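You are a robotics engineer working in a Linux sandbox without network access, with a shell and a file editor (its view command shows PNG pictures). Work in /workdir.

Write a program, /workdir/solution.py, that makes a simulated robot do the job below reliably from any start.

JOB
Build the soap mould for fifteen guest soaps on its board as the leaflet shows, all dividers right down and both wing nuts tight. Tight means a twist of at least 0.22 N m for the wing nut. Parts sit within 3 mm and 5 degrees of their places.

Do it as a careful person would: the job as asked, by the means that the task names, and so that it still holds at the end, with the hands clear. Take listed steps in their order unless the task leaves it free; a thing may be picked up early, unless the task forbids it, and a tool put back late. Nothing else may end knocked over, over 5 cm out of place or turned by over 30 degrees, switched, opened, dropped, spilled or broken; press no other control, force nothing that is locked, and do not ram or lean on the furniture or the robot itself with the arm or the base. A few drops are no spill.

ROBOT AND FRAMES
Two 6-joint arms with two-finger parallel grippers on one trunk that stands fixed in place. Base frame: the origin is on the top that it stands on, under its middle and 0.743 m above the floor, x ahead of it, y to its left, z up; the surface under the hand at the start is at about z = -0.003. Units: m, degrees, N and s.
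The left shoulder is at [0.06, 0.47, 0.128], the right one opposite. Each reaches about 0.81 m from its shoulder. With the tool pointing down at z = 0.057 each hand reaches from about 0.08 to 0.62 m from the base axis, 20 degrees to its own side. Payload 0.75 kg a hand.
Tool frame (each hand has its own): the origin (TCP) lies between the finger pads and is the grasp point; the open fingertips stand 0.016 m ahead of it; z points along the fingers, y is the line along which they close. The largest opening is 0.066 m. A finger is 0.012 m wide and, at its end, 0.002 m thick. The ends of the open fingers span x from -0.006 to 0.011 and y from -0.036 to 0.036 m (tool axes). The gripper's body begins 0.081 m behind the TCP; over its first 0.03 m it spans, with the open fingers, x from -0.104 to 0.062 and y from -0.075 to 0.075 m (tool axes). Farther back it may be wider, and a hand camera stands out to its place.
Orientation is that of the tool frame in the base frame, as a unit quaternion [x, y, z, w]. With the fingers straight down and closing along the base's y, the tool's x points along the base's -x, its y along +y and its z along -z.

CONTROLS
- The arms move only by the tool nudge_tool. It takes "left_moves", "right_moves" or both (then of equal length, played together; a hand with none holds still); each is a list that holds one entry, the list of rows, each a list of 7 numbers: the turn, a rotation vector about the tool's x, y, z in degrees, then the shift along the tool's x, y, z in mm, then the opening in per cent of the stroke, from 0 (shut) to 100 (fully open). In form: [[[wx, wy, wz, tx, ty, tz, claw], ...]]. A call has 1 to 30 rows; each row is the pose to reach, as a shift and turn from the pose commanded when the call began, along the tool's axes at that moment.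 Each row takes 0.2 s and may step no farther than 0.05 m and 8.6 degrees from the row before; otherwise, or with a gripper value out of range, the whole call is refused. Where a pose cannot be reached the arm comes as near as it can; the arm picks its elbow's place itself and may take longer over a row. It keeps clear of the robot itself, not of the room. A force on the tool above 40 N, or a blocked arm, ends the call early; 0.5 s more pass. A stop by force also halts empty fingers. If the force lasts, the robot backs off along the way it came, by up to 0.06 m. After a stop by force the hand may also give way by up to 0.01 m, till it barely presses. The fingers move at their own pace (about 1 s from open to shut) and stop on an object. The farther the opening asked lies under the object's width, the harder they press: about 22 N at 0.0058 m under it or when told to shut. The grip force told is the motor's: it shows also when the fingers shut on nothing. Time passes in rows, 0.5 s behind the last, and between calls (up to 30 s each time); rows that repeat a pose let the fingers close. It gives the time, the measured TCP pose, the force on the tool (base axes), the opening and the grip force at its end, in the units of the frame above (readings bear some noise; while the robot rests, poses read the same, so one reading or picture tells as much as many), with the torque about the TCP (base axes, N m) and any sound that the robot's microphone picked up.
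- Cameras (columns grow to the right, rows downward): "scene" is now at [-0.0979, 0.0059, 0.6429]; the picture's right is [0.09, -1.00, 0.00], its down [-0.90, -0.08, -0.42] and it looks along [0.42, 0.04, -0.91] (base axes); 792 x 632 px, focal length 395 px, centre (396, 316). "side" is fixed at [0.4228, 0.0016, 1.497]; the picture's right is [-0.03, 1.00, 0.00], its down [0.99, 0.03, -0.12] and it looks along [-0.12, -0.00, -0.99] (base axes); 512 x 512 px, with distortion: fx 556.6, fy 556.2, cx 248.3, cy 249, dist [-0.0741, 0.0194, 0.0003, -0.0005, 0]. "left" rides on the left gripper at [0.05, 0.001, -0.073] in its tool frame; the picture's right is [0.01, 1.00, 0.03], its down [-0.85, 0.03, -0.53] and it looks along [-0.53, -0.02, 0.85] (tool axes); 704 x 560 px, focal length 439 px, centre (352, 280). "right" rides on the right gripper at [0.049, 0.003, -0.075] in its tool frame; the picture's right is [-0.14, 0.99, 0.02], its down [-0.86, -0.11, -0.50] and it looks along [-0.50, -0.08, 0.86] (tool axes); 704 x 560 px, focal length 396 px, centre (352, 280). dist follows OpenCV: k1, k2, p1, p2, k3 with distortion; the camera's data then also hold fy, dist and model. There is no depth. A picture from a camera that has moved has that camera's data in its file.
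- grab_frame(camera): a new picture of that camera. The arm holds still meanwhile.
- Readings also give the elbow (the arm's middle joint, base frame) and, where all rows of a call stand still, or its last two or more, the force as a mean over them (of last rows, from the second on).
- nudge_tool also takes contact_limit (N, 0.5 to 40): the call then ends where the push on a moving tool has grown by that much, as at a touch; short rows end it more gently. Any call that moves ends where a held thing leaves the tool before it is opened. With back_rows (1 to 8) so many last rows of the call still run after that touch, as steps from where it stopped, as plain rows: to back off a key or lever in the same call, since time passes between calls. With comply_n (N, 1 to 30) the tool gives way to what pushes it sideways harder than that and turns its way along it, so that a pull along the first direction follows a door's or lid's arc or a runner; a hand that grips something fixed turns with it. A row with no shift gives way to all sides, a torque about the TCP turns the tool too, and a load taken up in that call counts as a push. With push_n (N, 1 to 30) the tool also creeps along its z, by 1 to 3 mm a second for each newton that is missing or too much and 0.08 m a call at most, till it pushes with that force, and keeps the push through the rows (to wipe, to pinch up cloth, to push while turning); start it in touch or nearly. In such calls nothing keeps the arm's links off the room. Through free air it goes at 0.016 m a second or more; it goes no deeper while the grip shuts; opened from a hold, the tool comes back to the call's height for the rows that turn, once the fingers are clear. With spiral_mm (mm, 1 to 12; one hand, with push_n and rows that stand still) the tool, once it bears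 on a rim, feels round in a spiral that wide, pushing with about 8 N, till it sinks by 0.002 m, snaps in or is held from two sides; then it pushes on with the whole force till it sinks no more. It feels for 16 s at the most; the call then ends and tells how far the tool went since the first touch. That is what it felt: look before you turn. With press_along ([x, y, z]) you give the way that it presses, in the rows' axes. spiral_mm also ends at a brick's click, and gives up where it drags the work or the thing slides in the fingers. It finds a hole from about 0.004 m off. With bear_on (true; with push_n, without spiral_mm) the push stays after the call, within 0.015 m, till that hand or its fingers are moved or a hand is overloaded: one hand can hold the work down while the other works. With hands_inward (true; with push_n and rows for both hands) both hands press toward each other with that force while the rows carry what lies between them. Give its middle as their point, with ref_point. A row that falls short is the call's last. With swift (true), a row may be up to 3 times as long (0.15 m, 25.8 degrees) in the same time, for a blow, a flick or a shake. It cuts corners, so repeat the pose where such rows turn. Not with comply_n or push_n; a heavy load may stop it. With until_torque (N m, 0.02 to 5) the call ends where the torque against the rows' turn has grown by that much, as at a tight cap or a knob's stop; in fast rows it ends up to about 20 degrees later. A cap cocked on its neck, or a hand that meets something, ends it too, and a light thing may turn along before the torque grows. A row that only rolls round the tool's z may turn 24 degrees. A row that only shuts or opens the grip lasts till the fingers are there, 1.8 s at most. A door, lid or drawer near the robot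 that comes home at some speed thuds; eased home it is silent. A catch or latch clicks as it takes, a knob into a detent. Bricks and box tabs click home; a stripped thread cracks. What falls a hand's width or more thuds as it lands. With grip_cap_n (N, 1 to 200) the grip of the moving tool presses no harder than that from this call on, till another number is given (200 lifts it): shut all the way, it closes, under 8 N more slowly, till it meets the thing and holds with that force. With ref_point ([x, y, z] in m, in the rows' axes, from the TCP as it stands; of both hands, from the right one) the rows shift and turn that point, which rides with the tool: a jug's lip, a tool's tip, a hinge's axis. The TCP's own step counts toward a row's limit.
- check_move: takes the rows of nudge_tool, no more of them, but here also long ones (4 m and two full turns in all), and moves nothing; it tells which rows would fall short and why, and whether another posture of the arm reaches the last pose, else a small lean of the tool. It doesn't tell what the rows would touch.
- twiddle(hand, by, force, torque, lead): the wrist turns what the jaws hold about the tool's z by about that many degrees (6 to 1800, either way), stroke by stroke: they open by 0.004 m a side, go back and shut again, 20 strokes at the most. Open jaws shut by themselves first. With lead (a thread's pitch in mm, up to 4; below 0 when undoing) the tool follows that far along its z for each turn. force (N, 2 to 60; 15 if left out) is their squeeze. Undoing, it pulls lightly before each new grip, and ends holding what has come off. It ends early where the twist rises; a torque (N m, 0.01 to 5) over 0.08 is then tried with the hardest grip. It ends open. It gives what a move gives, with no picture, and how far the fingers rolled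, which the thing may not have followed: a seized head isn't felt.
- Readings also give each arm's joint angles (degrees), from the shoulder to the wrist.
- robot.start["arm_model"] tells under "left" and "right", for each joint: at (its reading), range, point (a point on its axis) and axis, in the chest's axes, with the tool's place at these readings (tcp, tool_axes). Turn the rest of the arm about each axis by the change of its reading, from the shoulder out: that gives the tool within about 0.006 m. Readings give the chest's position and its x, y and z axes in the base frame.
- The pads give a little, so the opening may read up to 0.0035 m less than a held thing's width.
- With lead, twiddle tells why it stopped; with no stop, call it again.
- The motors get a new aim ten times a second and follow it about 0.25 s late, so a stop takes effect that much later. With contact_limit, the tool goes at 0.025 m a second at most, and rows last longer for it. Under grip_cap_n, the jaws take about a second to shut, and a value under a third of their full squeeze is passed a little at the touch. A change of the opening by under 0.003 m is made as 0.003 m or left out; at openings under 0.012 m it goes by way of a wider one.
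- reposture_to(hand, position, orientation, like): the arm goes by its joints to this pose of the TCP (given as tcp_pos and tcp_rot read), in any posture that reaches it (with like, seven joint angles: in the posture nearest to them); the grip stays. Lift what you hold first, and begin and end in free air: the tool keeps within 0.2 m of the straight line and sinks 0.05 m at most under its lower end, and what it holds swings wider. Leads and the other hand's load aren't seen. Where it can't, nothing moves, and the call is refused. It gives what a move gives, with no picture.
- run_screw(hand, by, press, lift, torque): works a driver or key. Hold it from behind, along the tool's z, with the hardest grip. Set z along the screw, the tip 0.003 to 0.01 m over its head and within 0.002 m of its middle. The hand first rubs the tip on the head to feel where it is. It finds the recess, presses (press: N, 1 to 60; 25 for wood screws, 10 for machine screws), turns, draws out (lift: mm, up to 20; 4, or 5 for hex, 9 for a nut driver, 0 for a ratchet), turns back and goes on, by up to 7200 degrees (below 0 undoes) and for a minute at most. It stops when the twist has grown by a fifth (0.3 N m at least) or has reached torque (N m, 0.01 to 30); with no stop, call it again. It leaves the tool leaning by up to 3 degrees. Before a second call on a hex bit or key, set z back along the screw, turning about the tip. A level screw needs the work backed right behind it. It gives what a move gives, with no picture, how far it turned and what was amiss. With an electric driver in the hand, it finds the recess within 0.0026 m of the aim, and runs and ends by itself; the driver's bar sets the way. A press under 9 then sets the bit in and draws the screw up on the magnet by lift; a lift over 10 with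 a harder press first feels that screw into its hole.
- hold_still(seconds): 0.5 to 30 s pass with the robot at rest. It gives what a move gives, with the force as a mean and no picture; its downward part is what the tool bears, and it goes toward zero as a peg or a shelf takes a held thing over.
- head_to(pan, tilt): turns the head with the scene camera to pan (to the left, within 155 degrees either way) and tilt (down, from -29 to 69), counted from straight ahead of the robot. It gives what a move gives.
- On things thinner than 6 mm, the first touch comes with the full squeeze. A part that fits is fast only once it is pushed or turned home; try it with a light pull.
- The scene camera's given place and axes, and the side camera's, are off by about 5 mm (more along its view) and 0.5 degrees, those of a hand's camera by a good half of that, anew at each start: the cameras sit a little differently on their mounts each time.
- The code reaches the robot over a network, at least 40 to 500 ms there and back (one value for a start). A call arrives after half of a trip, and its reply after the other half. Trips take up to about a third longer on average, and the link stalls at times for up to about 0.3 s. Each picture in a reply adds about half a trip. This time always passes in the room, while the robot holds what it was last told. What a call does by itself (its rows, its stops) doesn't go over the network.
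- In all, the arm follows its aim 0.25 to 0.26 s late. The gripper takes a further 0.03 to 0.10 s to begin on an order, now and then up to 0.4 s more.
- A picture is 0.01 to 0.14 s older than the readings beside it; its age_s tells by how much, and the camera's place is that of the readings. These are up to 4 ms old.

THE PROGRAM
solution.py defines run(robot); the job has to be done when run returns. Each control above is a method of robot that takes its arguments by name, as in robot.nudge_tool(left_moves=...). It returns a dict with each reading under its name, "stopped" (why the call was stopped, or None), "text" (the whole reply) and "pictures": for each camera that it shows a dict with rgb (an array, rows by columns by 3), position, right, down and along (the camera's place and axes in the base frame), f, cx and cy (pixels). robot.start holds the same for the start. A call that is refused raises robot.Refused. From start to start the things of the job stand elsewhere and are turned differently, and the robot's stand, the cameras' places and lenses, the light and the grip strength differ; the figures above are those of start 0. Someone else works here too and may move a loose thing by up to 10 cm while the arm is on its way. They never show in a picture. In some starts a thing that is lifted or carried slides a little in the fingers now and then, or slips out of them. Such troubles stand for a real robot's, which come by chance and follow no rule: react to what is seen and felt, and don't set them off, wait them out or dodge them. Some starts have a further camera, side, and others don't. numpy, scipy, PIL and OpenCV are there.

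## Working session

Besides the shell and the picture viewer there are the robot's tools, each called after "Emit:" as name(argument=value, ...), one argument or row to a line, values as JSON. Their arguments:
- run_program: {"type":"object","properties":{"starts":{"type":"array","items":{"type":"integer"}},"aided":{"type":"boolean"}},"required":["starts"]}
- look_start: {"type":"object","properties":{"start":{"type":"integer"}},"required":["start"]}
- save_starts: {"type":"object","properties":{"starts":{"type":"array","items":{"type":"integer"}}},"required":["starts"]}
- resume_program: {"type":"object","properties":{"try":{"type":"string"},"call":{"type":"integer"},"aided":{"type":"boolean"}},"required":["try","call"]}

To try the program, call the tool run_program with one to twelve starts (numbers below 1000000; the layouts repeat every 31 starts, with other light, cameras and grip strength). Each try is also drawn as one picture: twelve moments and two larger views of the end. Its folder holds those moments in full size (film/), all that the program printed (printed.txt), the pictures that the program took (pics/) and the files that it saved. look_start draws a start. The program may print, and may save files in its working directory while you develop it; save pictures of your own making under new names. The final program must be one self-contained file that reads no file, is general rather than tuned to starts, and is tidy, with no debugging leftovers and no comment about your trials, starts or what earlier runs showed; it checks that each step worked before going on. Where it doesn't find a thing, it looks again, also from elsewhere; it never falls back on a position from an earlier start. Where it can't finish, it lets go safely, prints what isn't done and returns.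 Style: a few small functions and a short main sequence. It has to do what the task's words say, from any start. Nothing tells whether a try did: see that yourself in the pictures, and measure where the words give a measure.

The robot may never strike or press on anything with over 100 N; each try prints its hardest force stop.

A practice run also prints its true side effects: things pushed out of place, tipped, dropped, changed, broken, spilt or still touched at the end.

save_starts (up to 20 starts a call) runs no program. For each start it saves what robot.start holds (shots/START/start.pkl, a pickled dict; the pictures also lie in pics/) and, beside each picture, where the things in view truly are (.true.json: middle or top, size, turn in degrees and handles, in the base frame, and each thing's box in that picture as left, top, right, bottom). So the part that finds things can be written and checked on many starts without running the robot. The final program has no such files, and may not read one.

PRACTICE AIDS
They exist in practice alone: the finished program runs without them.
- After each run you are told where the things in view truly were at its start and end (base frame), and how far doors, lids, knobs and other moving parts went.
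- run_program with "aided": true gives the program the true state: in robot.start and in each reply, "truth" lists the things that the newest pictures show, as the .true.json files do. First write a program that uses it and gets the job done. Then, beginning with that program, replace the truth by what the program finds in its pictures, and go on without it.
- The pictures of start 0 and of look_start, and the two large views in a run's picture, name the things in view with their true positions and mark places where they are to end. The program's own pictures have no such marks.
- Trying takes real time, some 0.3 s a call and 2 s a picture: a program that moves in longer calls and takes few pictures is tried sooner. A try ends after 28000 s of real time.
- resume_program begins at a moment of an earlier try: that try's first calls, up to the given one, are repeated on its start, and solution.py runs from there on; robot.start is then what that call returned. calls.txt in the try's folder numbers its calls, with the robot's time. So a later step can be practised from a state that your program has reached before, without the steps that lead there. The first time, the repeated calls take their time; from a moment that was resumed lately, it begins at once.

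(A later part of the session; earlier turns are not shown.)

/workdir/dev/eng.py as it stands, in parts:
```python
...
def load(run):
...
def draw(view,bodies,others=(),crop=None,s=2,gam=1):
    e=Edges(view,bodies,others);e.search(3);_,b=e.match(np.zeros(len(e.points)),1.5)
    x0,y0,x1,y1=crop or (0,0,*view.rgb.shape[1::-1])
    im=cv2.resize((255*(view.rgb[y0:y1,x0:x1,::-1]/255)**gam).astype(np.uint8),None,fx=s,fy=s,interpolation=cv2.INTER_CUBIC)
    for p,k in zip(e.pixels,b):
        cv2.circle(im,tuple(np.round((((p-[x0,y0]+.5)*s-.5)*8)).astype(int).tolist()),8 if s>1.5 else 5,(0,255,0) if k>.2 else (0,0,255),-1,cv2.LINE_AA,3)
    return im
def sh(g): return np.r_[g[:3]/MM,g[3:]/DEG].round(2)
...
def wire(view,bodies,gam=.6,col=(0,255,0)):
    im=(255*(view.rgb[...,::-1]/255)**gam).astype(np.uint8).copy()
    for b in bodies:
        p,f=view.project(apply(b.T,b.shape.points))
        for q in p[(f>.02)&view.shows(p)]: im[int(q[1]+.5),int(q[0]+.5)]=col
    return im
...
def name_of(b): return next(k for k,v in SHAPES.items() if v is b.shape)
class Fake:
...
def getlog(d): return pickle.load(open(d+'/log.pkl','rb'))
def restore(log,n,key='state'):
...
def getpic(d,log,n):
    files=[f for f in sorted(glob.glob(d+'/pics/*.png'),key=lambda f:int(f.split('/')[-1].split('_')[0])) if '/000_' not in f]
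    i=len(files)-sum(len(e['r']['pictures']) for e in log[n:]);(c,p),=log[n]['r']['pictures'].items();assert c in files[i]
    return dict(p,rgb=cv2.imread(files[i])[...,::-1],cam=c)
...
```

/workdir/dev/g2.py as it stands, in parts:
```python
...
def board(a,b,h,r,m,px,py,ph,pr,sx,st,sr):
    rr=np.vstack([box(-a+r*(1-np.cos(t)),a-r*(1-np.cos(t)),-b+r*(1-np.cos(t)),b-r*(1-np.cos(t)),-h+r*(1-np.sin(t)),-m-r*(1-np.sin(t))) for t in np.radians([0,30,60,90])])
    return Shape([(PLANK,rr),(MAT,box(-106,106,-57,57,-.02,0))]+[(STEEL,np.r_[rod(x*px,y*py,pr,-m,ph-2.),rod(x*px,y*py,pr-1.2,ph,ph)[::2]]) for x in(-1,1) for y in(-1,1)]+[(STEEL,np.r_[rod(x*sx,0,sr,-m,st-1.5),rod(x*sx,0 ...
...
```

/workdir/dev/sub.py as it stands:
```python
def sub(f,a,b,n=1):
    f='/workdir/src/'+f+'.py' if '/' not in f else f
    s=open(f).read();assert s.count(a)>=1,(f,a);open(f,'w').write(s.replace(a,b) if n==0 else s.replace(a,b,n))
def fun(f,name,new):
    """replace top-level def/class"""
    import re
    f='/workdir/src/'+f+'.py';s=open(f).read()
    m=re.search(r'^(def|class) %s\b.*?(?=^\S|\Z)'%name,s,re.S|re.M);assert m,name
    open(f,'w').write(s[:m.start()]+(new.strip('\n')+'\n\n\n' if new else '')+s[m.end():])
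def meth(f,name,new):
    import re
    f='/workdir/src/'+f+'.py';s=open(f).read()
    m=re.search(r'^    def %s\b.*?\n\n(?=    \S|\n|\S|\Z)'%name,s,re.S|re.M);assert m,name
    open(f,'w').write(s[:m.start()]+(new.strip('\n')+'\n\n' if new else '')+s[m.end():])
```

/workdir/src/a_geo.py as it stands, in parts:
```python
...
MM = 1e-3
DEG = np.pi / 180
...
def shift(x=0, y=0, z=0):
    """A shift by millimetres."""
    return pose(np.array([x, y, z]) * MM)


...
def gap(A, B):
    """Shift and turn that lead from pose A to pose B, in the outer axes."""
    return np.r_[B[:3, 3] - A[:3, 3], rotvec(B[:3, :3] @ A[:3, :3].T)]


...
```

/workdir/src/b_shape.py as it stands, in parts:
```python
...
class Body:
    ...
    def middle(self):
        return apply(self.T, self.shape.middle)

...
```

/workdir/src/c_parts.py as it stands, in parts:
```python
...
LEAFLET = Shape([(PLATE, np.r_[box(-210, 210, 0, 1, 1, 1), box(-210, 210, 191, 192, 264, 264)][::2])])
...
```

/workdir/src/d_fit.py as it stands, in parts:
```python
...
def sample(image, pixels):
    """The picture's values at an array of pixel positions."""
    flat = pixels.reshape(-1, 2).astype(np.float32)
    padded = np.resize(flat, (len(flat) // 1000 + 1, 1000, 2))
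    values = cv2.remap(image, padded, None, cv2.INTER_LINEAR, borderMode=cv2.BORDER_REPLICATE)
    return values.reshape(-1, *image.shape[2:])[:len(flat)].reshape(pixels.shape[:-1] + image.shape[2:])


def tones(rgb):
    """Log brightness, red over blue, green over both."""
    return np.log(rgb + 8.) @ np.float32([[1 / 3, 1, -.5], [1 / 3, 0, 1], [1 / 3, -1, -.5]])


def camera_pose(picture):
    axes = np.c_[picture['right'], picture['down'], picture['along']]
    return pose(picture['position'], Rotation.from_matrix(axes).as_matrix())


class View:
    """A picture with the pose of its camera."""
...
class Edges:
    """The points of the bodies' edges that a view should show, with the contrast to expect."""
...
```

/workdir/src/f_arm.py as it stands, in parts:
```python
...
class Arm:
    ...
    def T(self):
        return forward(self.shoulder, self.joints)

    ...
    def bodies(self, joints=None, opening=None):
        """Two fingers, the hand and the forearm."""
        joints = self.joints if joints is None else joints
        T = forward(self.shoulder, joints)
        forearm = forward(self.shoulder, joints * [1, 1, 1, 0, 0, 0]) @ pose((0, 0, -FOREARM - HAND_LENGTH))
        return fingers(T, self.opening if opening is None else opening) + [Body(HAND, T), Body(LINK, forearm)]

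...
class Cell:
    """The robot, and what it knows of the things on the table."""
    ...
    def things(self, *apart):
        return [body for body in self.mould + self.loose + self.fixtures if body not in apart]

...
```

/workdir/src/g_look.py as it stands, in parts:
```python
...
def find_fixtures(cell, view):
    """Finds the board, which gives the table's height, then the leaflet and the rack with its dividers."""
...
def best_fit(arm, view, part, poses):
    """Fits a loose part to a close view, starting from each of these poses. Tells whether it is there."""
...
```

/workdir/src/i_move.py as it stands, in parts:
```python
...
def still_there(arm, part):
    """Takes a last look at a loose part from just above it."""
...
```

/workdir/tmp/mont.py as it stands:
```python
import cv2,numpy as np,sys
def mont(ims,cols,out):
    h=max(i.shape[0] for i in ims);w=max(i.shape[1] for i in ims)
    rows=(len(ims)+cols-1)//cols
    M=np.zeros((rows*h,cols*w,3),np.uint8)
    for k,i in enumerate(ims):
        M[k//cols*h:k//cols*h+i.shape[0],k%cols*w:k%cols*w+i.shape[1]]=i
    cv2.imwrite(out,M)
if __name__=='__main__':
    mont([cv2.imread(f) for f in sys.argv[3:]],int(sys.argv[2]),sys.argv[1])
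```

```bash
cd /workdir && cat src/a_geo.py src/b_shape.py | head -220; cat dev/v.py; cat runs/037_start43/notes.txt | head -30 | cut -c1-200
```

```text
"""Builds the soap mould: long walls, end walls, dividers, clamp bars, wing nuts.

Every thing has a model made of convex solids. The models' edges are fitted to the pictures, which
places the things and the hands' cameras far better than the arms' readings do.
"""
from collections import namedtuple
from contextlib import suppress
from copy import copy
from itertools import product

import cv2
import numpy as np
from numpy.linalg import inv, norm
from scipy.optimize import least_squares
from scipy.spatial import ConvexHull
from scipy.spatial.transform import Rotation

MM = 1e-3
DEG = np.pi / 180


class Trouble(Exception):
    """A step did not come out as it should."""


# ---------------------------------------------------------------- poses (4 x 4 matrices)

def rotation(vector):
    return cv2.Rodrigues(np.asarray(vector, float))[0]


def rotvec(R):
    return Rotation.from_matrix(R[..., :3, :3]).as_rotvec()


def pose(position=(0, 0, 0), R=np.eye(3)):
    T = np.eye(4)
    T[:3, :3], T[:3, 3] = R[:3, :3], position
    return T


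def shift(x=0, y=0, z=0):
    """A shift by millimetres."""
    return pose(np.array([x, y, z]) * MM)


def turn(x=0, y=0, z=0):
    """A turn by a rotation vector in degrees."""
    return pose(R=rotation(np.array([x, y, z]) * DEG))


def motion(step):
    return pose(step[:3], rotation(step[3:]))


def apply(T, points):
    return points @ T[:3, :3].T + T[:3, 3]


def gap(A, B):
    """Shift and turn that lead from pose A to pose B, in the outer axes."""
    return np.r_[B[:3, 3] - A[:3, 3], rotvec(B[:3, :3] @ A[:3, :3].T)]


def blend(A, B, share):
    step = gap(A, B) * share
    return pose(A[:3, 3] + step[:3], rotation(step[3:]) @ A[:3, :3])


def spread(x, y, z, rx, ry, rz):
    """How far a pose may be off, from millimetres and degrees."""
    return np.array([x * MM, y * MM, z * MM, rx * DEG, ry * DEG, rz * DEG])


def unit(vectors):
    return vectors / np.maximum(norm(vectors, axis=-1, keepdims=True), 1e-12)


# ---------------------------------------------------------------- models of the things

# Colours against the table's: log brightness, red over blue, green over both.
TABLE, WOOD, PLANK, DARK_WOOD = (0, 0, 0), (.15, .85, .07), (0, .95, .06), (-.25, 1.05, .08)
MAT, PLATE, HOLE = (.4, .32, -.12), (.4, .35, 0), (-1, .85, .07)
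BLACK, STEEL, UNSEEN = (-1.6, .2, 0), (np.nan, np.nan, np.nan), (-9, 0, 0)
AMPLE = 30 * MM


def box(x0, x1, y0, y1, z0, z1):
    return np.array(list(product((x0, x1), (y0, y1), (z0, z1))), float)


def rod(x, y, radius, z0, z1, sides=10):
    angles = np.arange(sides) * 2 * np.pi / sides
    return np.array([(x + radius * np.cos(a), y + radius * np.sin(a), z) for a in angles for z in (z0, z1)])


def slab(outline, half):
    return np.array([(x, y, z) for x, z in outline for y in (-half, half)], float)


def lands(half, middles, width):
    """The stretches that are left between slots."""
    ends = [-half] + [m + s * width / 2 for m in middles for s in (-1, 1)] + [half]
    return list(zip(ends[::2], ends[1::2]))


def hull(corners):
    """The face planes and the edges of a convex solid."""
    planes = ConvexHull(corners).equations
    planes = planes[np.unique(planes.round(5) + 0., axis=0, return_index=True)[1]]
    touch = (abs(corners @ planes[:, :3].T + planes[:, 3]) < 1e-7).astype(int)
    return planes, corners[np.argwhere(np.triu(touch @ touch.T >= 2, 1))]


class Shape:
    """Convex solids, given as (colour, corners in mm), with sample points on their edges."""

    def __init__(self, solids):
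        self.colours = np.array([colour for colour, _ in solids], float)
        self.corners = [corners * MM for _, corners in solids]
        low, high = np.vstack(self.corners).min(0), np.vstack(self.corners).max(0)
        self.size, self.middle, self.radius = high - low, (high + low) / 2, norm(high - low) / 2
        self.planes, edges = zip(*map(hull, self.corners))
        samples = []
        for colour, own_edges in zip(self.colours, edges):
            for a, b in own_edges:
                count = int(2.5 * np.sqrt(max(0, norm(b - a) / MM - .8)))
                samples += [(a + (b - a) * k / (count + 1), unit(b - a), colour) for k in range(1, count + 1)]
        samples = np.swapaxes(samples, 0, 1)
        self.points, self.ways, self.paints = samples[:, ~self.seam(*samples)]
        self.feelers = np.vstack([self.points, [corners.mean(0) for corners in self.corners]])

    def seam(self, points, ways, paints):
        """Which edge points lie where solids of one colour join without showing an edge."""
        first = unit(np.cross(ways, [.31, .57, .76]))
        ring = points + .01 * MM * np.array([np.cos(a) * first + np.sin(a) * np.cross(ways, first) for a in np.arange(32) * np.pi / 16])
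        inside = np.any([((ring @ planes[:, :3].T + planes[:, 3]).max(2) < 0) & (paints == colour).all(1)
                         for planes, colour in zip(self.planes, self.colours)], axis=0)
        return np.isin(inside.sum(0), (16, 32))

    def distance(self, points):
        """How near the nearest of the points comes, up to AMPLE; below zero if it lies inside."""
        points = points[(abs(points - self.middle) - self.size / 2).max(1) < AMPLE]
        if not len(points):
            return AMPLE
        return min(AMPLE, *((points @ p[:, :3].T + p[:, 3]).max(1).min() for p in self.planes))


class Body:
    def __init__(self, shape, T):
        self.shape, self.T, self.tries = shape, T, 0

    @property
    def middle(self):
        return apply(self.T, self.shape.middle)

    @property
    def points(self):
        return apply(self.T, self.shape.points)


def clearance(bodies, others):
    """The least distance between two lists of bodies, up to AMPLE."""
    least, middles = AMPLE, np.array([other.middle for other in others]).reshape(-1, 3)
    for body in bodies:
        for other, apart in zip(others, norm(middles - body.middle, axis=1)):
            if apart < body.shape.radius + other.shape.radius + least:
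                T = inv(other.T) @ body.T
                least = min(least, other.shape.distance(apply(T, body.shape.feelers)),
                            body.shape.distance(apply(inv(T), other.shape.feelers)))
    return least


def entry(planes, eye, rays):
    """Where rays from one eye enter a convex solid; infinite if they miss. Also the face."""
    slope = rays @ planes[:, :3].T
    slope[slope == 0] = 1e-12
    reach = -(planes[:, :3] @ eye + planes[:, 3]) / slope
    near = np.where(slope < 0, reach, -np.inf)
    depth = near.max(1)
    hit = (depth > 0) & (depth < np.where(slope > 0, reach, np.inf).min(1))
    return np.where(hit, depth, np.inf), near.argmax(1)


def trace(view, bodies, pixels):
    """What the model shows at these pixels: depth, colour and the surface's normal."""
    rays = view.rays(pixels)
    depth, colour = np.full(len(rays), 9.), np.zeros((len(rays), 3))
    normal = np.tile([0., 0, 1], (len(rays), 1))
    for body in bodies:
        eye, R = apply(inv(body.T), view.T[:3, 3]), body.T[:3, :3]
        for corners, planes, paint in zip(body.shape.corners, body.shape.planes, body.shape.colours):
            spots, far = view.project(apply(body.T, corners))
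            if far.max() < 0:
                continue
            low, high = (spots.min(0), spots.max(0)) if far.min() > MM else (-np.inf, np.inf)
            some = np.flatnonzero(((pixels >= low) & (pixels <= high)).all(1))
            reach, face = entry(planes, eye, rays[some] @ R)
            first = reach < depth[some]
            some = some[first]
            depth[some], colour[some], normal[some] = reach[first], paint, planes[face[first], :3] @ R.T
    return depth, colour, normal


"""v.py run n... : pictures at calls n with the model as known at the next picture (+) or then"""
from eng import *
if os.path.exists("/workdir/tmp/m.png"): os.remove("/workdir/tmp/m.png")
ims=[];S=float(os.environ.get('S',1))
for a in sys.argv[1:]:
    if '_' in a: d=glob.glob('/workdir/runs/%03d_start%s'%(int(a.split('_')[0]),a.split('_')[1]))[0];log=getlog(d);continue
    n=int(a.rstrip('+-'))
    while log[n]['name']!='grab_frame': n-=1
    p=getpic(d,log,n);c=restore(log,n,'after' if a[-1]=='+' else 'state')
    arm=next((x for x in c.arms if x.side==p['cam']),None)
    v=View(p,arm.T@arm.mount if arm else camera_pose(p))
    im=p['rgb'][...,::-1].copy() if a[-1]=='-' else draw(v,c.mould+c.loose,c.hands(),s=1,gam=.8)
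    cv2.putText(im,str(n),(5,20),0,.7,(0,255,255),2);ims.append(cv2.resize(im,None,fx=S,fy=S,interpolation=cv2.INTER_AREA))
mont(ims,min(len(ims),int(os.environ.get('C',2))),'/workdir/tmp/m.png')
260: ROOM [left [200.0 80.0 -10.6]]
262: best_fit .50
262: TROUBLE make_room 1 the part is no longer where it was
474: ROOM [left [200.0 80.0 -9.0]]
476: best_fit .57
476: TROUBLE make_room 2 the part is no longer where it was
480: PLAN long wall [[left .00 15]] 
523: LEFT no 1/1 .83 [-.34 -.24]
524: DONE long wall
540: PLAN long wall [[left .00 0]] 
583: LEFT no 4/2 -1/7 .99 [-1.3 -1.2]
584: DONE long wall
596: TROUBLE fetch 1 no hand can bring the end wall to its place
607: TROUBLE fetch 2 no hand can bring the end wall to its place
618: PLAN end wall [[right .03 30] [left -.02 15]] 
677: LEFT no 25/2 16/1 6/2 -0/10 .99 [-.46 -.55]
678: DONE end wall
683: TROUBLE fetch 1 no hand can bring the end wall to its place
688: TROUBLE fetch 2 no hand can bring the end wall to its place
693: TROUBLE fetch 3 no hand can bring the end wall to its place
698: TROUBLE fetch 4 no hand can bring the end wall to its place
701: best_fit .64
703: TROUBLE fetch 5 no hand can bring the end wall to its place
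709: TROUBLE fetch 6 no hand can bring the end wall to its place
715: TROUBLE fetch 7 no hand can bring the end wall to its place
720: TROUBLE fetch 8 no hand can bring the end wall to its place
725: TROUBLE fetch 9 no hand can bring the end wall to its place
731: TROUBLE fetch 10 no hand can bring the end wall to its place
733: wall 914 cpu 117 clock 841.3
```

```bash
cd /workdir/dev && python3 - <<'E'
from eng import *
log=getlog('/workdir/runs/037_start43')
print([ (n,list(e['r']['pictures'])) for n,e in enumerate(log[:500]) if e['name']=='grab_frame'][-8:])
E
S=.7 C=2 python3 v.py 37_43 262- 262+ 476- 476+
```

```text
[(52, ['left']), (262, ['left']), (266, ['left']), (476, ['left']), (478, ['left']), (482, ['left']), (494, ['right']), (495, ['left'])]
```

View /workdir/tmp/m.png

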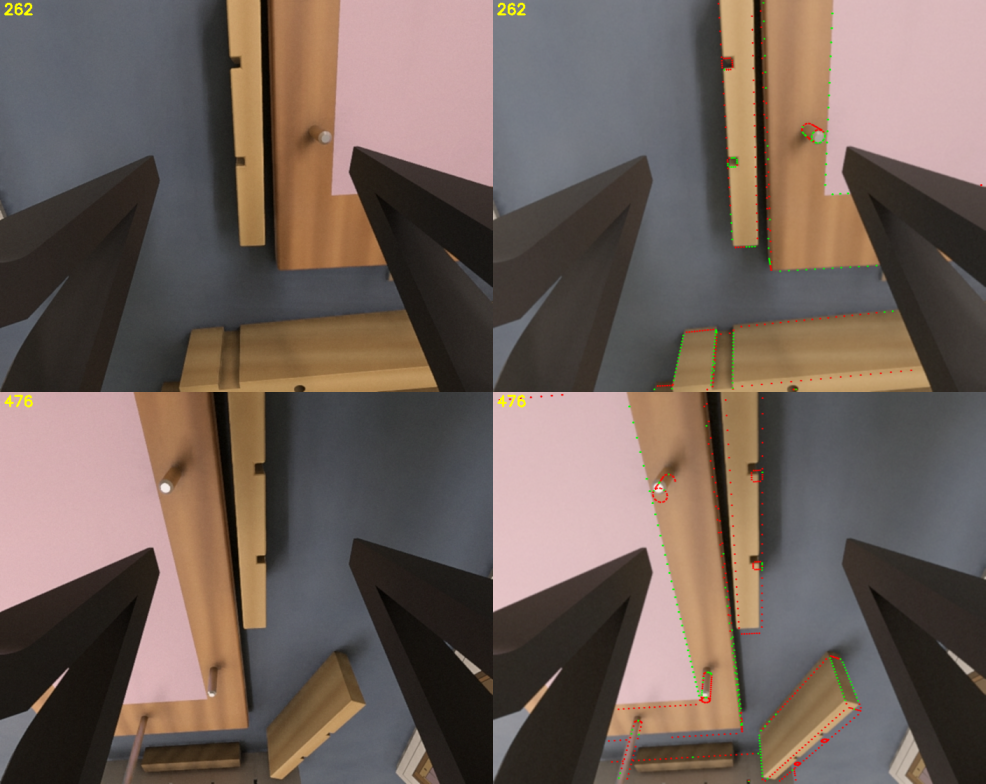

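```bash
cd /workdir && cat src/d_fit.py src/d_zfind.py
```

```text
# ---------------------------------------------------------------- fitting models to pictures

def sample(image, pixels):
    """The picture's values at an array of pixel positions."""
    flat = pixels.reshape(-1, 2).astype(np.float32)
    padded = np.resize(flat, (len(flat) // 1000 + 1, 1000, 2))
    values = cv2.remap(image, padded, None, cv2.INTER_LINEAR, borderMode=cv2.BORDER_REPLICATE)
    return values.reshape(-1, *image.shape[2:])[:len(flat)].reshape(pixels.shape[:-1] + image.shape[2:])


def tones(rgb):
    """Log brightness, red over blue, green over both."""
    return np.log(rgb + 8.) @ np.float32([[1 / 3, 1, -.5], [1 / 3, 0, 1], [1 / 3, -1, -.5]])


def camera_pose(picture):
    axes = np.c_[picture['right'], picture['down'], picture['along']]
    return pose(picture['position'], Rotation.from_matrix(axes).as_matrix())


class View:
    """A picture with the pose of its camera."""

    def __init__(self, picture, T):
        self.T, self.f = T, picture['f']
        self.centre = np.array([picture['cx'], picture['cy']]) - .5
        self.rgb = cv2.GaussianBlur(np.asarray(picture['rgb'], np.float32), (0, 0), .7)

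    def project(self, points):
        local = (points - self.T[:3, 3]) @ self.T[:3, :3]
        return local[..., :2] / np.maximum(local[..., 2:], MM) * self.f + self.centre, local[..., 2]

    def pixel(self, point):
        """The width of a pixel at this point."""
        return max(.05, self.project(point)[1]) / self.f

    def rays(self, pixels):
        return np.c_[(pixels - self.centre) / self.f, np.ones(len(pixels))] @ self.T[:3, :3].T

    def shows(self, pixels):
        return ((pixels > 3) & (pixels < 2 * self.centre - 3)).all(-1)


class Edges:
    """The points of the bodies' edges that a view should show, with the contrast to expect."""

    def __init__(self, view, bodies, others):
        owner = np.concatenate([np.full(len(b.shape.points), k) for k, b in enumerate(bodies)])
        points = np.vstack([apply(b.T, b.shape.points) for b in bodies])
        ways = np.vstack([b.shape.ways @ b.T[:3, :3].T for b in bodies])
        pixels, far = view.project(points)
        along = view.project(points + ways * 1e-5)[0] - pixels
        seen = view.shows(pixels) & (far > .02) & (norm(along, axis=1) * far / view.f > .25e-5)
        owner, points, pixels, far, along = (a[seen] for a in (owner, points, pixels, far, unit(along)))
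        across = along @ [[0, 1], [-1, 0]]
        probes = pixels + np.array([-2.2, -.03, .03, 2.2])[:, None, None] * across
        depth, colour, normal = (a.reshape(4, len(points), *a.shape[1:])
                                 for a in trace(view, [*bodies, *others], probes.reshape(-1, 2)))
        colour[..., 0] -= .38 * (1 - np.clip(normal[..., 2], 0, 1))
        alike = (abs(np.diff(np.nan_to_num(colour[..., 1], nan=5), axis=0)) < .01) \
            & ((normal[1:] * normal[:-1]).sum(2) > .75) & ~(abs(np.diff(colour[..., 0], axis=0)) > .3)
        keep = (abs(depth[1:3].min(0) - far) < .6 * MM) & ~(colour[..., 0] < -5).any(0) \
            & (~alike[1] | (abs(depth[1] - depth[2]) > 5 * MM))
        self.view = view
        self.owner, self.points, self.pixels, self.far = owner[keep], points[keep], pixels[keep], far[keep]
        self.across, self.along, self.contrast = across[keep], along[keep], (colour[2] - colour[1])[keep]
        self.plain = (abs(np.nan_to_num(self.contrast, nan=1)) > [.35, .25, .1]).any(1)
        self.worth = np.where(alike[0] & alike[2], 1, .2)[keep] * np.where(self.plain, 1, .3)

    def search(self, reach):
        """Finds the picture's edges of fitting contrast within reach pixels of each point."""
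        steps = np.arange(-reach - 1.5, reach + 1.6, .5)
        line = self.pixels[:, None] + steps[:, None] * self.across[:, None]
        rgb = sum(sample(self.view.rgb, line + k * self.along[:, None]) for k in (-1.2, 0, 1.2)) / 3
        slope = norm(rgb[:, 2:] - rgb[:, :-2], axis=2)
        change = tones(rgb[:, 4:]) - tones(rgb[:, :-4])
        want = np.nan_to_num(self.contrast)[:, None]
        coloured = abs(want[..., 1]) > .4
        right = np.where(coloured, change[..., 1] * np.sign(want[..., 1]) > .15 * abs(change[..., 0]),
                         (abs(want[..., 0]) < .4) | (change[..., 0] * want[..., 0] > 0))
        before, here, after = slope[:, :-2], slope[:, 1:-1], slope[:, 2:]
        size = norm(change * [1, .7, 1], axis=2) ** 2
        self.strength = size / (size + .1 ** 2) * (right & (here > before) & (here >= after))
        self.offset = steps[2:-2] + .25 * np.clip((before - after) / np.minimum(before - 2 * here + after, -1e-6), -1, 1)

    def match(self, moved, width):
        """The edge nearest to each moved point, and how far it is believed."""
        belief = self.strength / (1 + ((self.offset - moved[:, None]) / width) ** 2) ** 2
        rows, best = np.arange(len(belief)), belief.argmax(1)
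        return self.offset[rows, best], belief[rows, best]

    def slopes(self, bodies, groups):
        """How many pixels each point moves across its edge when a group moves by its spread."""
        view = self.view
        lean = -((self.pixels - view.centre) * self.across).sum(1) / view.f
        push = np.c_[self.across, lean] @ view.T[:3, :3].T * (view.f / self.far)[:, None]
        columns = []
        for group in groups:
            sign = np.array([b in group.members for b in bodies], float)[self.owner] - (view in group.members)
            R, lever = group.T[:3, :3], self.points - group.T[:3, 3]
            columns.append(np.c_[push @ R, np.cross(lever, push) @ R] * sign[:, None] * group.spread)
        return np.hstack(columns)


class Group:
    """Bodies and views that a fit may move as one, about the frame T."""

    def __init__(self, members, T, spread):
        self.members, self.T, self.spread = members, T, spread

    def move(self, step):
        change = self.T @ motion(step * self.spread) @ inv(self.T)
        for member in (self, *self.members):
            member.T = change @ member.T


def fit(views, bodies, groups, others=(), reaches=(8, 3)):
    """Moves the groups until the bodies' edges lie on the pictures' edges; others only hide things.

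    Gives for each body the share of its plain edge points that found an edge, and their number.
    """
    total = np.zeros(6 * len(groups))
    for reach in reaches:
        sets = [Edges(view, bodies, others) for view in views]
        slopes = [edges.slopes(bodies, groups) for edges in sets]
        J, worth = np.vstack(slopes), np.concatenate([edges.worth for edges in sets])
        for edges in sets:
            edges.search(reach)
        step = np.zeros_like(total)
        for width in np.geomspace(reach, max(.7, reach / 8), 10):
            found, belief = np.hstack([edges.match(s @ step, width) for edges, s in zip(sets, slopes)])
            weighted = J.T * (belief * worth / max(.7, width / 2) ** 2)
            step = np.linalg.solve(weighted @ J + np.eye(len(step)), weighted @ found - total)
        total += step
        for group, part in zip(groups, step.reshape(-1, 6)):
            group.move(part)
    belief = np.concatenate([edges.match(s @ step, 1.5)[1] for edges, s in zip(sets, slopes)])
    owner = np.concatenate([edges.owner for edges in sets])
    count = np.bincount(owner, worth, len(bodies))
    return np.bincount(owner, worth * (belief > .2), len(bodies)) / np.maximum(count, 1), count


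# ---------------------------------------------------------------- finding things

def outline(view, bodies):
    """The pixels that these bodies cover."""
    mask = np.zeros(view.rgb.shape[:2], np.uint8)
    for body in bodies:
        for corners in body.shape.corners:
            spots, far = view.project(apply(body.T, corners))
            if far.min() > 2 * MM:
                cv2.fillConvexPoly(mask, cv2.convexHull(spots.round().astype(np.int32)), 1)
    return mask > 0


def spots_of(poses, points):
    """The points under each of many poses."""
    return np.einsum('kij,nj->kni', poses[:, :3, :3], points, optimize=True) + poses[:, None, :3, 3]


def grown(mask, pixels):
    return cv2.dilate(mask.astype(np.uint8), cv2.getStructuringElement(cv2.MORPH_ELLIPSE, (2 * pixels + 1,) * 2)) > 0


def table_top(bare):
    """The convex area that the larger patches of bare table span."""
    _, labels, facts, _ = cv2.connectedComponentsWithStats((~grown(~bare, 2)).astype(np.uint8))
    large = (labels > 0) & (facts[labels, 4] >= facts[1:, 4].max(initial=0) / 20)
    top = np.zeros(bare.shape, np.uint8)
    if large.any():
        cv2.fillConvexPoly(top, cv2.convexHull(cv2.findNonZero(large.astype(np.uint8))), 1)
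    return top > 0


def specks(mask, size):
    """The patches of a mask that are about as long as size, in pixels."""
    _, labels, facts, _ = cv2.connectedComponentsWithStats(grown(mask, max(1, round(size / 25))).astype(np.uint8))
    length = facts[:, 2:4].max(1)
    return (labels > 0) & ((length > size / 3) & (length < 1.7 * size) & (facts[:, 4] > size ** 2 / 14))[labels]


def unlike(shape, poses, count):
    """Of ranked poses, the first few that differ from each other, and as many again at other places."""
    ends = spots_of(poses, shape.middle + np.outer([-.5, .5], shape.size * [1, 0, 0]))
    scale, chosen = np.clip(shape.size / 10, 4 * MM, 15 * MM), []
    differing, elsewhere = np.ones((2, len(poses)), bool)
    for left in [differing] * count + [elsewhere] * count:
        for k in np.flatnonzero(left)[:1]:
            chosen.append(k)
            for order in [ends[k]] if shape is NUT else [ends[k], ends[k, ::-1]]:
                differing &= norm((ends - order) @ poses[k, :3, :3] / scale, axis=2).max(1) > 1
            elsewhere &= norm((ends - ends[k]).mean(1), axis=1) > .04
    return chosen


class Clues:
    """Where a picture shows wood, something pale or anything but the table, and where it has edges."""

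    def __init__(self, view, known):
        self.view, self.known = view, known
        tone = tones(view.rgb)
        lit = tone[..., 0] > np.percentile(tone[..., 0], 90) - 1.1
        table = np.median(tone[lit & (tone[..., 1] <= np.percentile(tone[lit, 1], 20))], axis=0)
        light, warm, _ = np.moveaxis(tone - table, -1, 0)
        black = (light < -.75) & (warm < .6)
        kinds = [warm > .5, (warm > .13) & (warm < .7), (warm > .13) | (light > .35)]
        bare = ~kinds[2] & ~black
        self.top = ~grown(~table_top(bare & lit), 3)
        covered = outline(view, known)
        hidden = black | (covered & ~kinds[0]) | outline(view, [body for body in known if body.shape.colours[0, 1] > .5])
        self.kinds = np.float32([np.where(hidden, .5, kind) for kind in kinds])
        dx, dy = (cv2.Sobel(tone, -1, *order, scale=.25) for order in ((1, 0), (0, 1)))
        steps = [((dy * np.cos(a) - dx * np.sin(a)) ** 2).sum(2) for a in np.arange(8) * np.pi / 8]
        whole = (dx ** 2 + dy ** 2).sum(2)
        self.edges = np.float32([(step / (whole + .07 ** 2)) ** 3 for step in steps])
        self.odd, self.sharp = (mask & ~grown(covered, 3) for mask in (~bare, whole > .2 ** 2))

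    def likely(self, shape, across):
        """Where the middle of a shape may show that is so many pixels across."""
        if shape is JAR:
            return self.odd
        if shape is not NUT:
            return (self.kinds[2] > .6) & (self.top | (shape is LEAFLET))
        seeds = self.sharp if across > 45 else specks(self.odd, across)
        return grown(seeds, round(across / 7)) & self.top

    def rate(self, maps, shape, poses, count):
        """How well colours and edges bear out each pose, judged by so many of the shape's points."""
        usable = np.flatnonzero(~(shape.paints[:, 0] < -5))
        some = np.random.default_rng(0).permutation(usable)[:count]
        kind = np.select([shape.paints[some, 1] > .5, shape.paints[some, 2] < 0], [0, 1], 2)
        pixels = self.view.project(spots_of(poses, shape.points[some]))[0]
        along = self.view.project(spots_of(poses, shape.points[some] + MM * shape.ways[some]))[0] - pixels
        slant = np.round(np.arctan2(along[..., 1], along[..., 0]) * 8 / np.pi).astype(int) % 8
        shown = self.view.shows(pixels)
        u, v = np.moveaxis(np.where(shown[..., None], pixels + .5, 0).astype(int), -1, 0)
        return np.where(shown, maps[kind, v, u] * (1 + maps[3 + slant, v, u]), .5).mean(1)

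    def guesses(self, shape, rest, near, radius):
        """Poses of a shape that lies like rest, turned any way, within radius of near; the likeliest first."""
        pixel = self.view.pixel(near)
        step = max(1.5 * pixel, shape.radius / 40, MM)
        grid = np.mgrid[-radius:radius:step, -radius:radius:step].reshape(2, -1).T
        grid = grid[(norm(grid, axis=1) < radius) & (grid[:, 0] + near[0] > -.07)] + near[:2]
        grid = np.c_[grid, np.full(len(grid), apply(rest, shape.middle)[2])]
        spots = self.view.project(grid)[0]
        grid = grid[self.view.shows(spots) & (sample(np.float32(self.likely(shape, 2 * shape.radius / pixel)), spots) > .5)]
        grid = grid[trace(self.view, self.known, self.view.project(grid)[0])[0] > self.view.project(grid)[1]]
        turns = about(2, np.linspace(0, 2 * np.pi, 2 * int(2 * shape.radius / step), endpoint=False)) @ rest[:3, :3]
        poses = np.tile(np.eye(4, dtype=np.float32), (len(grid), len(turns), 1, 1))
        poses[..., :3, :3], poses[..., :3, 3] = turns, grid[:, None] - turns @ shape.middle
        return self.rank(shape, poses.reshape(-1, 4, 4), step / pixel)

    def rank(self, shape, poses, blur):
        """The likeliest of poses that lie about blur pixels apart, and their scores."""
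        slack = cv2.getStructuringElement(cv2.MORPH_ELLIPSE, (2 * round(.6 * blur) + 1,) * 2)
        maps = np.array([cv2.GaussianBlur(cv2.dilate(m, slack), (0, 0), .5 * blur) for m in (*self.kinds, *self.edges)])
        for count, kept in ((8, 50000), (40, 5000), (300, 5000)):
            scores = np.concatenate([self.rate(maps, shape, some, count) for some in np.array_split(poses, len(poses) // 20000 + 1)])
            poses = poses[np.argsort(-scores)[:kept]]
        return poses.astype(float), np.sort(scores)[::-1]

    def find(self, shape, rests, near, radius, tries=5):
        """The body of this shape that fits the picture best, and the share of its edges that were found."""
        found, reach = [(0, 0, None)], max(4, round(4 * MM / self.view.pixel(near)))
        for rest in rests:
            poses, scores = self.guesses(shape, rest, near, radius)
            for k in unlike(shape, poses, tries):
                body = Body(shape, poses[k])
                if clearance([body], self.known) > -6 * MM:
                    group = Group([body], pose(body.middle), spread(3, 3, 2, 0, 0, .17 / shape.radius))
                    share, count = fit([self.view], [body], [group], self.known, (reach, 3, 2))
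                    found.append((share[0] * scores[k] * (count[0] > 15), share[0], body))
        _, share, body = max(found, key=lambda entry: entry[0])
        return body, share
```

```bash
cd /workdir/dev && cat > st.py <<'E'
from eng import *
d=glob.glob('/workdir/runs/%03d_start%s'%tuple(map(int,sys.argv[1].split('_'))))[0];log=getlog(d);ims=[]
for n in map(int,sys.argv[2:]):
    p=getpic(d,log,n);c=restore(log,n);arm=next(x for x in c.arms if x.side==p['cam']);v=View(p,arm.T@arm.mount)
    part=min(c.loose,key=lambda b:norm(b.middle-(arm.T@shift(z=60))[:3,3]))
    T0=part.T;r=still_there(arm,part);sh_,T=best_fit.dbg
    print(n,name_of(part),r,sh_,sh(gap(T0,T)),'z',(T0[2,3]-c.table)/MM,(T[2,3]-c.table)/MM)
    ims.append(draw(v,[Body(part.shape,T)],c.things(part)+arm.bodies()[:2],crop=(260,0,460,380),s=2))
mont(ims,len(ims),'/workdir/tmp/m.png')
E
python3 st.py 37_43 262 476
```

```text
Traceback (most recent call last):
  File "/workdir/dev/st.py", line 6, in <module>
    T0=part.T;r=still_there(arm,part);sh_,T=best_fit.dbg
                ~~~~~~~~~~~^^^^^^^^^^
  File "/workdir/src/i_move.py", line 7, in still_there
    return best_fit(arm, arm.view(), part, [shift(*step) @ before for step in 4 * np.r_[np.eye(4, 3), -np.eye(3)]])
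                         ~~~~~~~~^^
  File "/workdir/src/f_arm.py", line 175, in view
    return View(self.cell.picture(self.side), self.T @ self.mount)
                ~~~~~~~~~~~~~~~~~^^^^^^^^^^^
  File "/workdir/src/f_arm.py", line 222, in picture
    return self.robot.grab_frame(camera=camera)['pictures'][camera]
           ^^^^^^^^^^^^^^^^^^^^^
AttributeError: 'Fake' object has no attribute 'grab_frame'
```

View /workdir/tmp/m.png

```text
The path /workdir/tmp/m.png does not exist. Please provide a valid path.
```

```bash
cd /workdir/dev && sed -i 's/    T0=part.T;r=/    c.picture=lambda cam:p;T0=part.T;r=/' st.py && python3 st.py 37_43 262 476
```

```text
262 END_WALL False 0.5046739466139758 [-0.37 -0.6  -0.1  -0.11 -0.   -0.18] z -1.960688912767957 -2.056384421363494
476 END_WALL False 0.5729010882785232 [-1.65  2.17 -1.62  0.07  0.01 -0.02] z -0.3361586101383457 -1.9599070822637639
```

View /workdir/tmp/m.png

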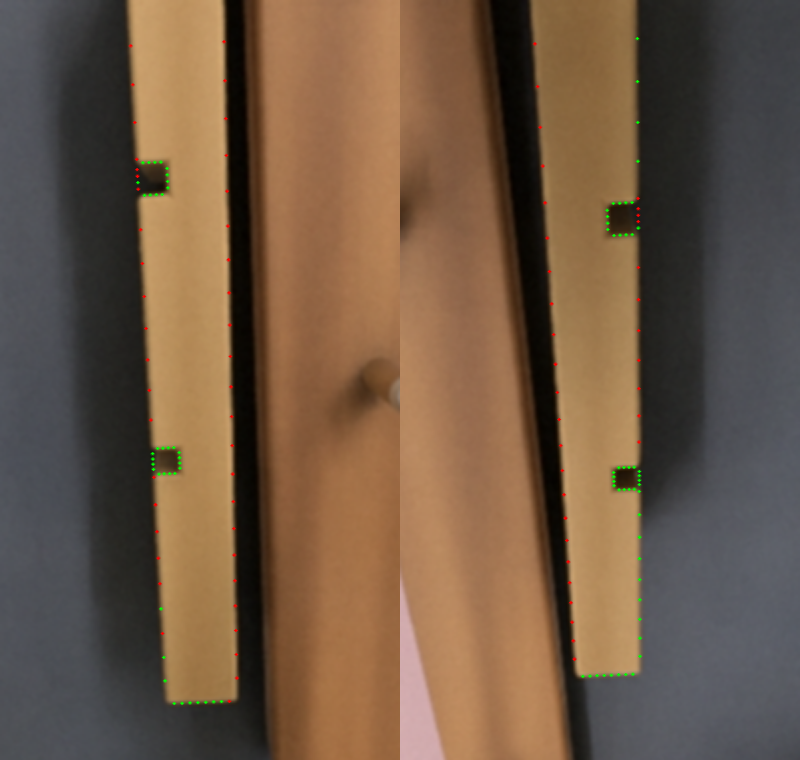

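```bash
cd /workdir/dev && cat >> st.py <<'E'
if os.environ.get('D'):
    e=Edges(v,[Body(part.shape,T)],c.things(part)+arm.bodies()[:2])
    for w in (1,2,3):
        ch=tones(sample(v.rgb,e.pixels+w*e.across))-tones(sample(v.rgb,e.pixels-w*e.across))
        m=abs(e.contrast[:,1])>.4
        print(w,(ch*np.sign(e.contrast[:,1:2]))[m][::7,:2].T)
E
D=1 python3 st.py 37_43 262
```

```text
262 END_WALL False 0.5046739466139758 [-0.37 -0.6  -0.1  -0.11 -0.   -0.18] z -1.960688912767957 -2.056384421363494
1 [[ 0.7   0.53  0.97  0.96  1.12  0.69  0.71  0.65 -0.04]
 [ 0.11  0.24 -0.17 -0.18 -0.24  0.03  0.03  0.04  0.05]]
2 [[ 1.03  0.75  1.72  1.93  2.05  1.19  1.2   1.15 -0.05]
 [ 0.36  0.49 -0.19 -0.38 -0.33  0.19  0.18  0.19  0.12]]
3 [[ 1.04  0.77  1.88  2.35  2.28  1.31  1.34  1.31 -0.01]
 [ 0.55  0.63  0.11 -0.22 -0.03  0.41  0.39  0.4   0.22]]
```

```bash
cd /workdir/dev && python3 - <<'E'
from sub import *
sub('d_fit',"""                         (abs(want[..., 0]) < .4) | (change[..., 0] * want[..., 0] > 0))
""","""                         (abs(want[..., 0]) < .4) | (change[..., 0] * want[..., 0] > 0))
        right |= (abs(want[..., 1]) > .8) & (change[..., 0] * np.sign(want[..., 1]) > .6)  # in deep shadow the table has no hue
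""")
E
python3 st.py 37_43 262 476; head -c 1200 ../runs/037_start46/notes.txt; S=1 python3 - <<'E'
from eng import *
d='/workdir/runs/037_start46';log=getlog(d)
G=[n for n,e in enumerate(log) if e['name']=='grab_frame'];print(G)
c=restore(log,G[-1],'after')
for b in c.things(): print(name_of(b),b.middle/MM,round(np.arctan2(b.T[1,0],b.T[0,0])/DEG))
from collections import Counter
print(Counter(e['r']['text'][:230] for e in log if e['name']=='check_move').most_common(5))
E
```

```text
262 END_WALL True 0.9863675209751552 [-0.38 -0.68  0.05 -0.19 -0.01 -0.16] z -1.960688912767957 -1.9110523646193398
476 END_WALL True 0.9812943799604443 [-1.72  2.22 -1.54  0.13  0.02  0.05] z -0.3361586101383457 -1.8726311105157385
51: TROUBLE fetch 1 no hand can bring the long wall to its place
54: TROUBLE fetch 2 no hand can bring the long wall to its place
135: TROUBLE fetch 3 no hand can bring the long wall to its place
138: TROUBLE fetch 4 no hand can bring the long wall to its place
219: TROUBLE fetch 5 no hand can bring the long wall to its place
222: TROUBLE fetch 6 no hand can bring the long wall to its place
304: TROUBLE fetch 7 no hand can bring the long wall to its place
307: TROUBLE fetch 8 no hand can bring the long wall to its place
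388: TROUBLE fetch 9 no hand can bring the long wall to its place
391: TROUBLE fetch 10 no hand can bring the long wall to its place
392: wall 444 cpu 89 clock 342.7
[4, 6, 8, 11, 15, 18, 21, 23, 27, 31, 34, 37, 40, 51, 54, 57, 138, 141, 222, 225, 307, 310, 391]
BOARD [332.8   51.13  46.04] 86
LONG_DIVIDER [ 344.36 -175.42   30.12] -4
LONG_DIVIDER [ 341.96 -211.34   30.12] -4
SHORT_DIVIDER [ 339.57 -247.26   30.12] -4
SHORT_DIVIDER [ 337.17 -283.18   30.12] -4
SHORT_DIVIDER [ 334.78 -319.1    30.12] -4
SHORT_DIVIDER [ 332.39 -355.02   30.12] -4
LONG_WALL [191.51 413.15  23.75] 89
LONG_WALL [373.79 240.28  22.61] 160
BAR [465.69 377.17  10.22] 155
BAR [520.21 516.79  10.54] -8
END_WALL [277.58 401.49  23.59] -135
END_WALL [450.42 -91.61  22.04] 52
JAR [ 606.3  -389.24   57.  ] -52
JAR [ 691.3  -508.03   57.62] 82
NUT [261.72 524.86   6.83] -178
NUT [336.89 393.41  11.21] 132
MAST [-20.     0.   201.04] 0
FOOT_PLATE [ 14.   470.     4.54] 0
FOOT_PLATE [  14.   -470.      4.54] 0
PEDESTAL [ 60.   470.    76.04] 0
PEDESTAL [  60.   -470.     76.04] 0
LEAFLET [472.78 148.19 133.82] 162
RACK [ 338.37 -265.22    9.12] -4
[('every row is in reach', 49), ("left hand would fall short: row 11 (row 11: the arm would meet the robot's body; short by 0.021 m and 3.0 degrees; no clear posture reaches the last pose from here)", 7), ("left hand would fall short: row 11 (row 11: the arm would meet the robot's body; short by 0.041 m and 6.0 degrees; no clear posture reaches the last pose from here)", 5), ("left hand would fall short: row 11 (row 11: the arm would meet the robot's body; short by 0.058 m and 3.0 degrees; no clear posture reaches the last pose from here)", 5), ("left hand would fall short: row 11 (row 11: the arm would meet the robot's body; short by 0.064 m and 7.0 degrees; no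 clear posture reaches the last pose from here)", 5)]
```

```bash
cd /workdir/dev && python3 - <<'E'
from eng import *
d='/workdir/runs/037_start46';log=getlog(d)
p=getpic(d,log,4);c=restore(log,4,'after');v=View(p,camera_pose(p))
cv2.imwrite('/workdir/tmp/m.png',wire(v,[b for b in c.fixtures if b.shape is LEAFLET],gam=1))
print([ (t['centre'],t['yaw']) for t in log[4]['r']['truth'] if t['name']=='leaflet'])
import collections
for d in sorted(glob.glob('/workdir/runs/03[067]*')):
    log=getlog(d);n=next(n for n,e in enumerate(log) if e['name']=='grab_frame');c=restore(log,n,'after')
    L=[b for b in c.fixtures if b.shape is LEAFLET];t=[t for t in log[n]['r']['truth'] if t['name']=='leaflet']
    print(d[-2:],np.round((L[0].middle-t[0]['centre'])[:2]/MM) if L and t else (len(L),len(t)),np.round((t[0]['centre']-c.board.middle)[:2]/MM) if t else '',round(t[0]['yaw']) if t else '',end='; ')
E
```

```text
[]
31 (1, 0)  ; 32 (1, 0)  ; 33 (1, 0)  ; 34 (1, 0)  ; 35 (1, 0)  ; 36 (1, 0)  ; 37 (1, 0)  ; 38 (1, 0)  ; 33 (1, 0)  ; 38 (1, 0)  ; 39 (1, 0)  ; 40 [8. 8.] [304. -70.] -96; 41 (1, 0)  ; 42 (1, 0)  ; 43 (1, 0)  ; 44 (1, 0)  ; 50 (1, 0)  ; 52 (1, 0)  ; 39 (1, 0)  ; 43 (1, 0)  ; 45 (1, 0)  ; 46 (1, 0)  ; 47 (1, 0)  ; 48 (1, 0)  ; 49 (1, 0)  ; 51 (1, 0)  ; 53 (1, 0)  ; 54 (1, 0)  ; 55 (1, 0)  ; 58 (1, 0)  ; 
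```

View /workdir/tmp/m.png

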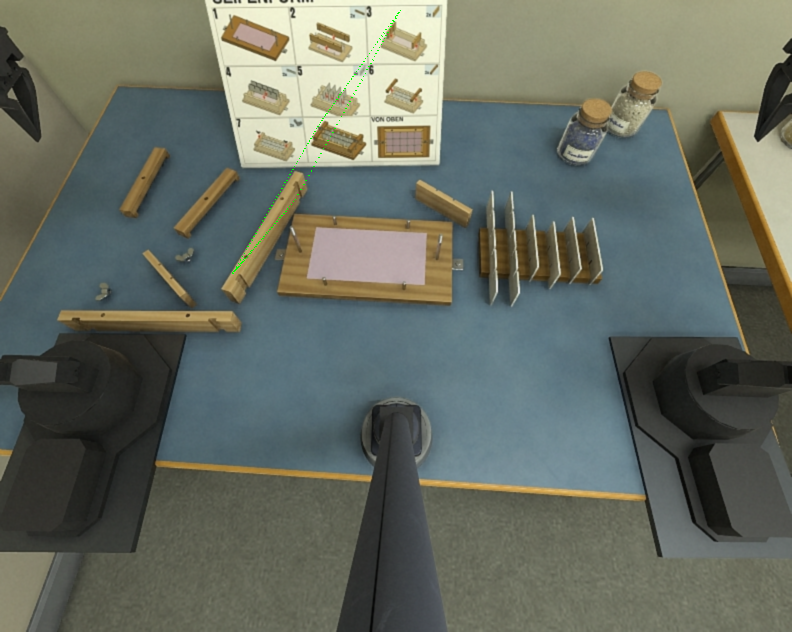

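```bash
cd /workdir/dev && python3 - <<'E'
from eng import *
BO=pickle.load(open('/workdir/tmp/boards2.pkl','rb'))
for i in range(31):
    for f in glob.glob(f'/workdir/shots/{i}/pics/*.true.json'):
        t=[t for t in json.load(open(f))['things'] if t['name']=='leaflet']
        if t: print(i,np.round(np.array(t[0]['centre'][:2])/MM),round(t[0]['yaw']),np.round(BO[i][:2,3]/MM),round(np.arctan2(BO[i][1,0],BO[i][0,0])/DEG)%180,end='; ');break
print()
S={}
for d in sorted(glob.glob('/workdir/runs/0[0-3]*')):
    try: log=getlog(d)
    except: continue
    n=next((n for n,e in enumerate(log) if e['name']=='grab_frame'),0)
    if n!=4 or 'scene' not in log[n]['r']['pictures']: continue
    try: S[int(d.split('start')[1])]=(getpic(d,log,4),log[0]['r'],log[3]['r'],log[4]['r'].get('truth'))
    except Exception as e: pass
pickle.dump(S,open('/workdir/tmp/overviews.pkl','wb'));print(sorted(S))
E
cat > lf.py <<'E'
from eng import *
from multiprocessing import Pool
S=pickle.load(open('/workdir/tmp/overviews.pkl','rb'))
def job(i):
    p,r0,r,t=S[i];c=Cell(Fake(r0));c.reading=r;v=View(p,camera_pose(p));ok=find_fixtures(c,v)
    L=[b for b in c.fixtures if b.shape is LEAFLET]
    return i,ok,[(b.middle[:2]/MM).round().tolist()+[round(np.arctan2(b.T[1,0],b.T[0,0])/DEG)] for b in L],cv2.resize(cv2.dilate(wire(v,L,gam=1),np.ones((2,2)))[:300,100:700],None,fx=.4,fy=.4,interpolation=cv2.INTER_AREA)
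R=Pool(2).map(job,sorted(S))
print(*[(r[0],*r[2])+(('NO',)*(not r[1])) for r in R]);mont([r[3] for r in R],6,'/workdir/tmp/m.png')
E
time python3 lf.py
```

```text
0 [618.  30.] -85 [285.  -0.] 92; 1 [643. -32.] -91 [285. -21.] 88; 2 [638.  92.] -91 [289.  96.] 89; 3 [574. -29.] -68 [265.  10.] 99; 4 [629.  45.] -86 [309. -67.] 96; 6 [616. -22.] -100 [278.  36.] 80; 7 [654.  51.] -95 [322.  54.] 85; 8 [625. 103.] -82 [298.  57.] 99; 10 [641. -75.] -84 [341. -39.] 94; 11 [669. -29.] -99 [329.  -6.] 83; 12 [684. -12.] -81 [327.  19.] 99; 13 [628.  52.] -75 [297. -33.] 104; 14 [646. -66.] -85 [332. -36.] 88; 16 [605.   9.] -77 [266. -52.] 103; 17 [ 648. -103.] -89 [298. -31.] 90; 18 [ 587. -129.] -101 [283. -60.] 86; 19 [ 630. -102.] -101 [299.  33.] 80; 20 [601. -13.] -89 [266.  20.] 92; 21 [597.  88.] -82 [271.  28.] 96; 22 [625. 102.] -87 [313. -19.] 96; 23 [ 626. -100.] -96 [276. -59.] 82; 24 [645.  61.] -85 [314. -74.] 94; 25 [ 627. -139.] -90 [297.  -9.] 88; 26 [674.  56.] -98 [352. 101.] 81; 27 [577.  86.] -77 [252.   6.] 102; 29 [640. -25.] -101 [300.  13.] 82; 30 [ 560. -156.] -106 [262. -17.] 84; 
[0, 1, 2, 3, 4, 7, 8, 9, 11, 12, 13, 16, 18, 21, 23, 25, 26, 28, 30, 31, 32, 33, 34, 35, 36, 37, 38, 39, 40, 41, 42, 43, 44, 45, 46, 47, 48, 49, 50, 51, 52, 53, 54, 55, 58]
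(0, [756.0, 51.0, 97]) (1, [633.0, -41.0, -90]) (2, [627.0, 86.0, -92]) (3, [575.0, -32.0, -68]) (4, [777.0, 61.0, 94]) (7, [662.0, 58.0, -95]) (8, [452.0, 26.0, 63]) (9, [757.0, -248.0, 88]) (11, [629.0, -26.0, 70]) (12, [686.0, -5.0, -81]) (13, [635.0, 47.0, -75]) (16, [604.0, 5.0, -77]) (18, [588.0, -144.0, -101]) (21, [597.0, 88.0, -82]) (23, [620.0, -107.0, -96]) (25, [632.0, -135.0, -91]) (26, [825.0, 16.0, 79]) (28, [647.0, -127.0, 56]) (30, [560.0, -165.0, -106]) (31, [619.0, 27.0, -86]) (32, [595.0, 16.0, -91]) (33, [643.0, 94.0, -92]) (34, [576.0, -36.0, -68]) (35, [611.0, 41.0, -85]) (36, [602.0, -32.0, -81]) (37, [618.0, -18.0, -100]) (38, [656.0, 49.0, -95]) (39, [630.0, 108.0, -82]) (40, [622.0, -227.0, -96]) (41, [793.0, -74.0, 95]) (42, [626.0, -25.0, 70]) (43, [697.0, -11.0, -82]) (44, [627.0, 55.0, -76]) (45, [640.0, -60.0, -86]) (46, [473.0, 148.0, 162]) (47, [612.0, 22.0, -77]) (48, [651.0, -110.0, -89]) (49, [726.0, -166.0, 80]) (50, [775.0, -124.0, 83]) (51, [606.0, -25.0, -89]) (52, [596.0, 77.0, -82]) (53, [628.0, 99.0, -88]) (54, [631.0, -103.0, -96]) (55, [639.0, 57.0, -86]) (58, [576.0, 76.0, -77])
real	3m44.457s
user	7m9.552s
sys	0m10.498s
```

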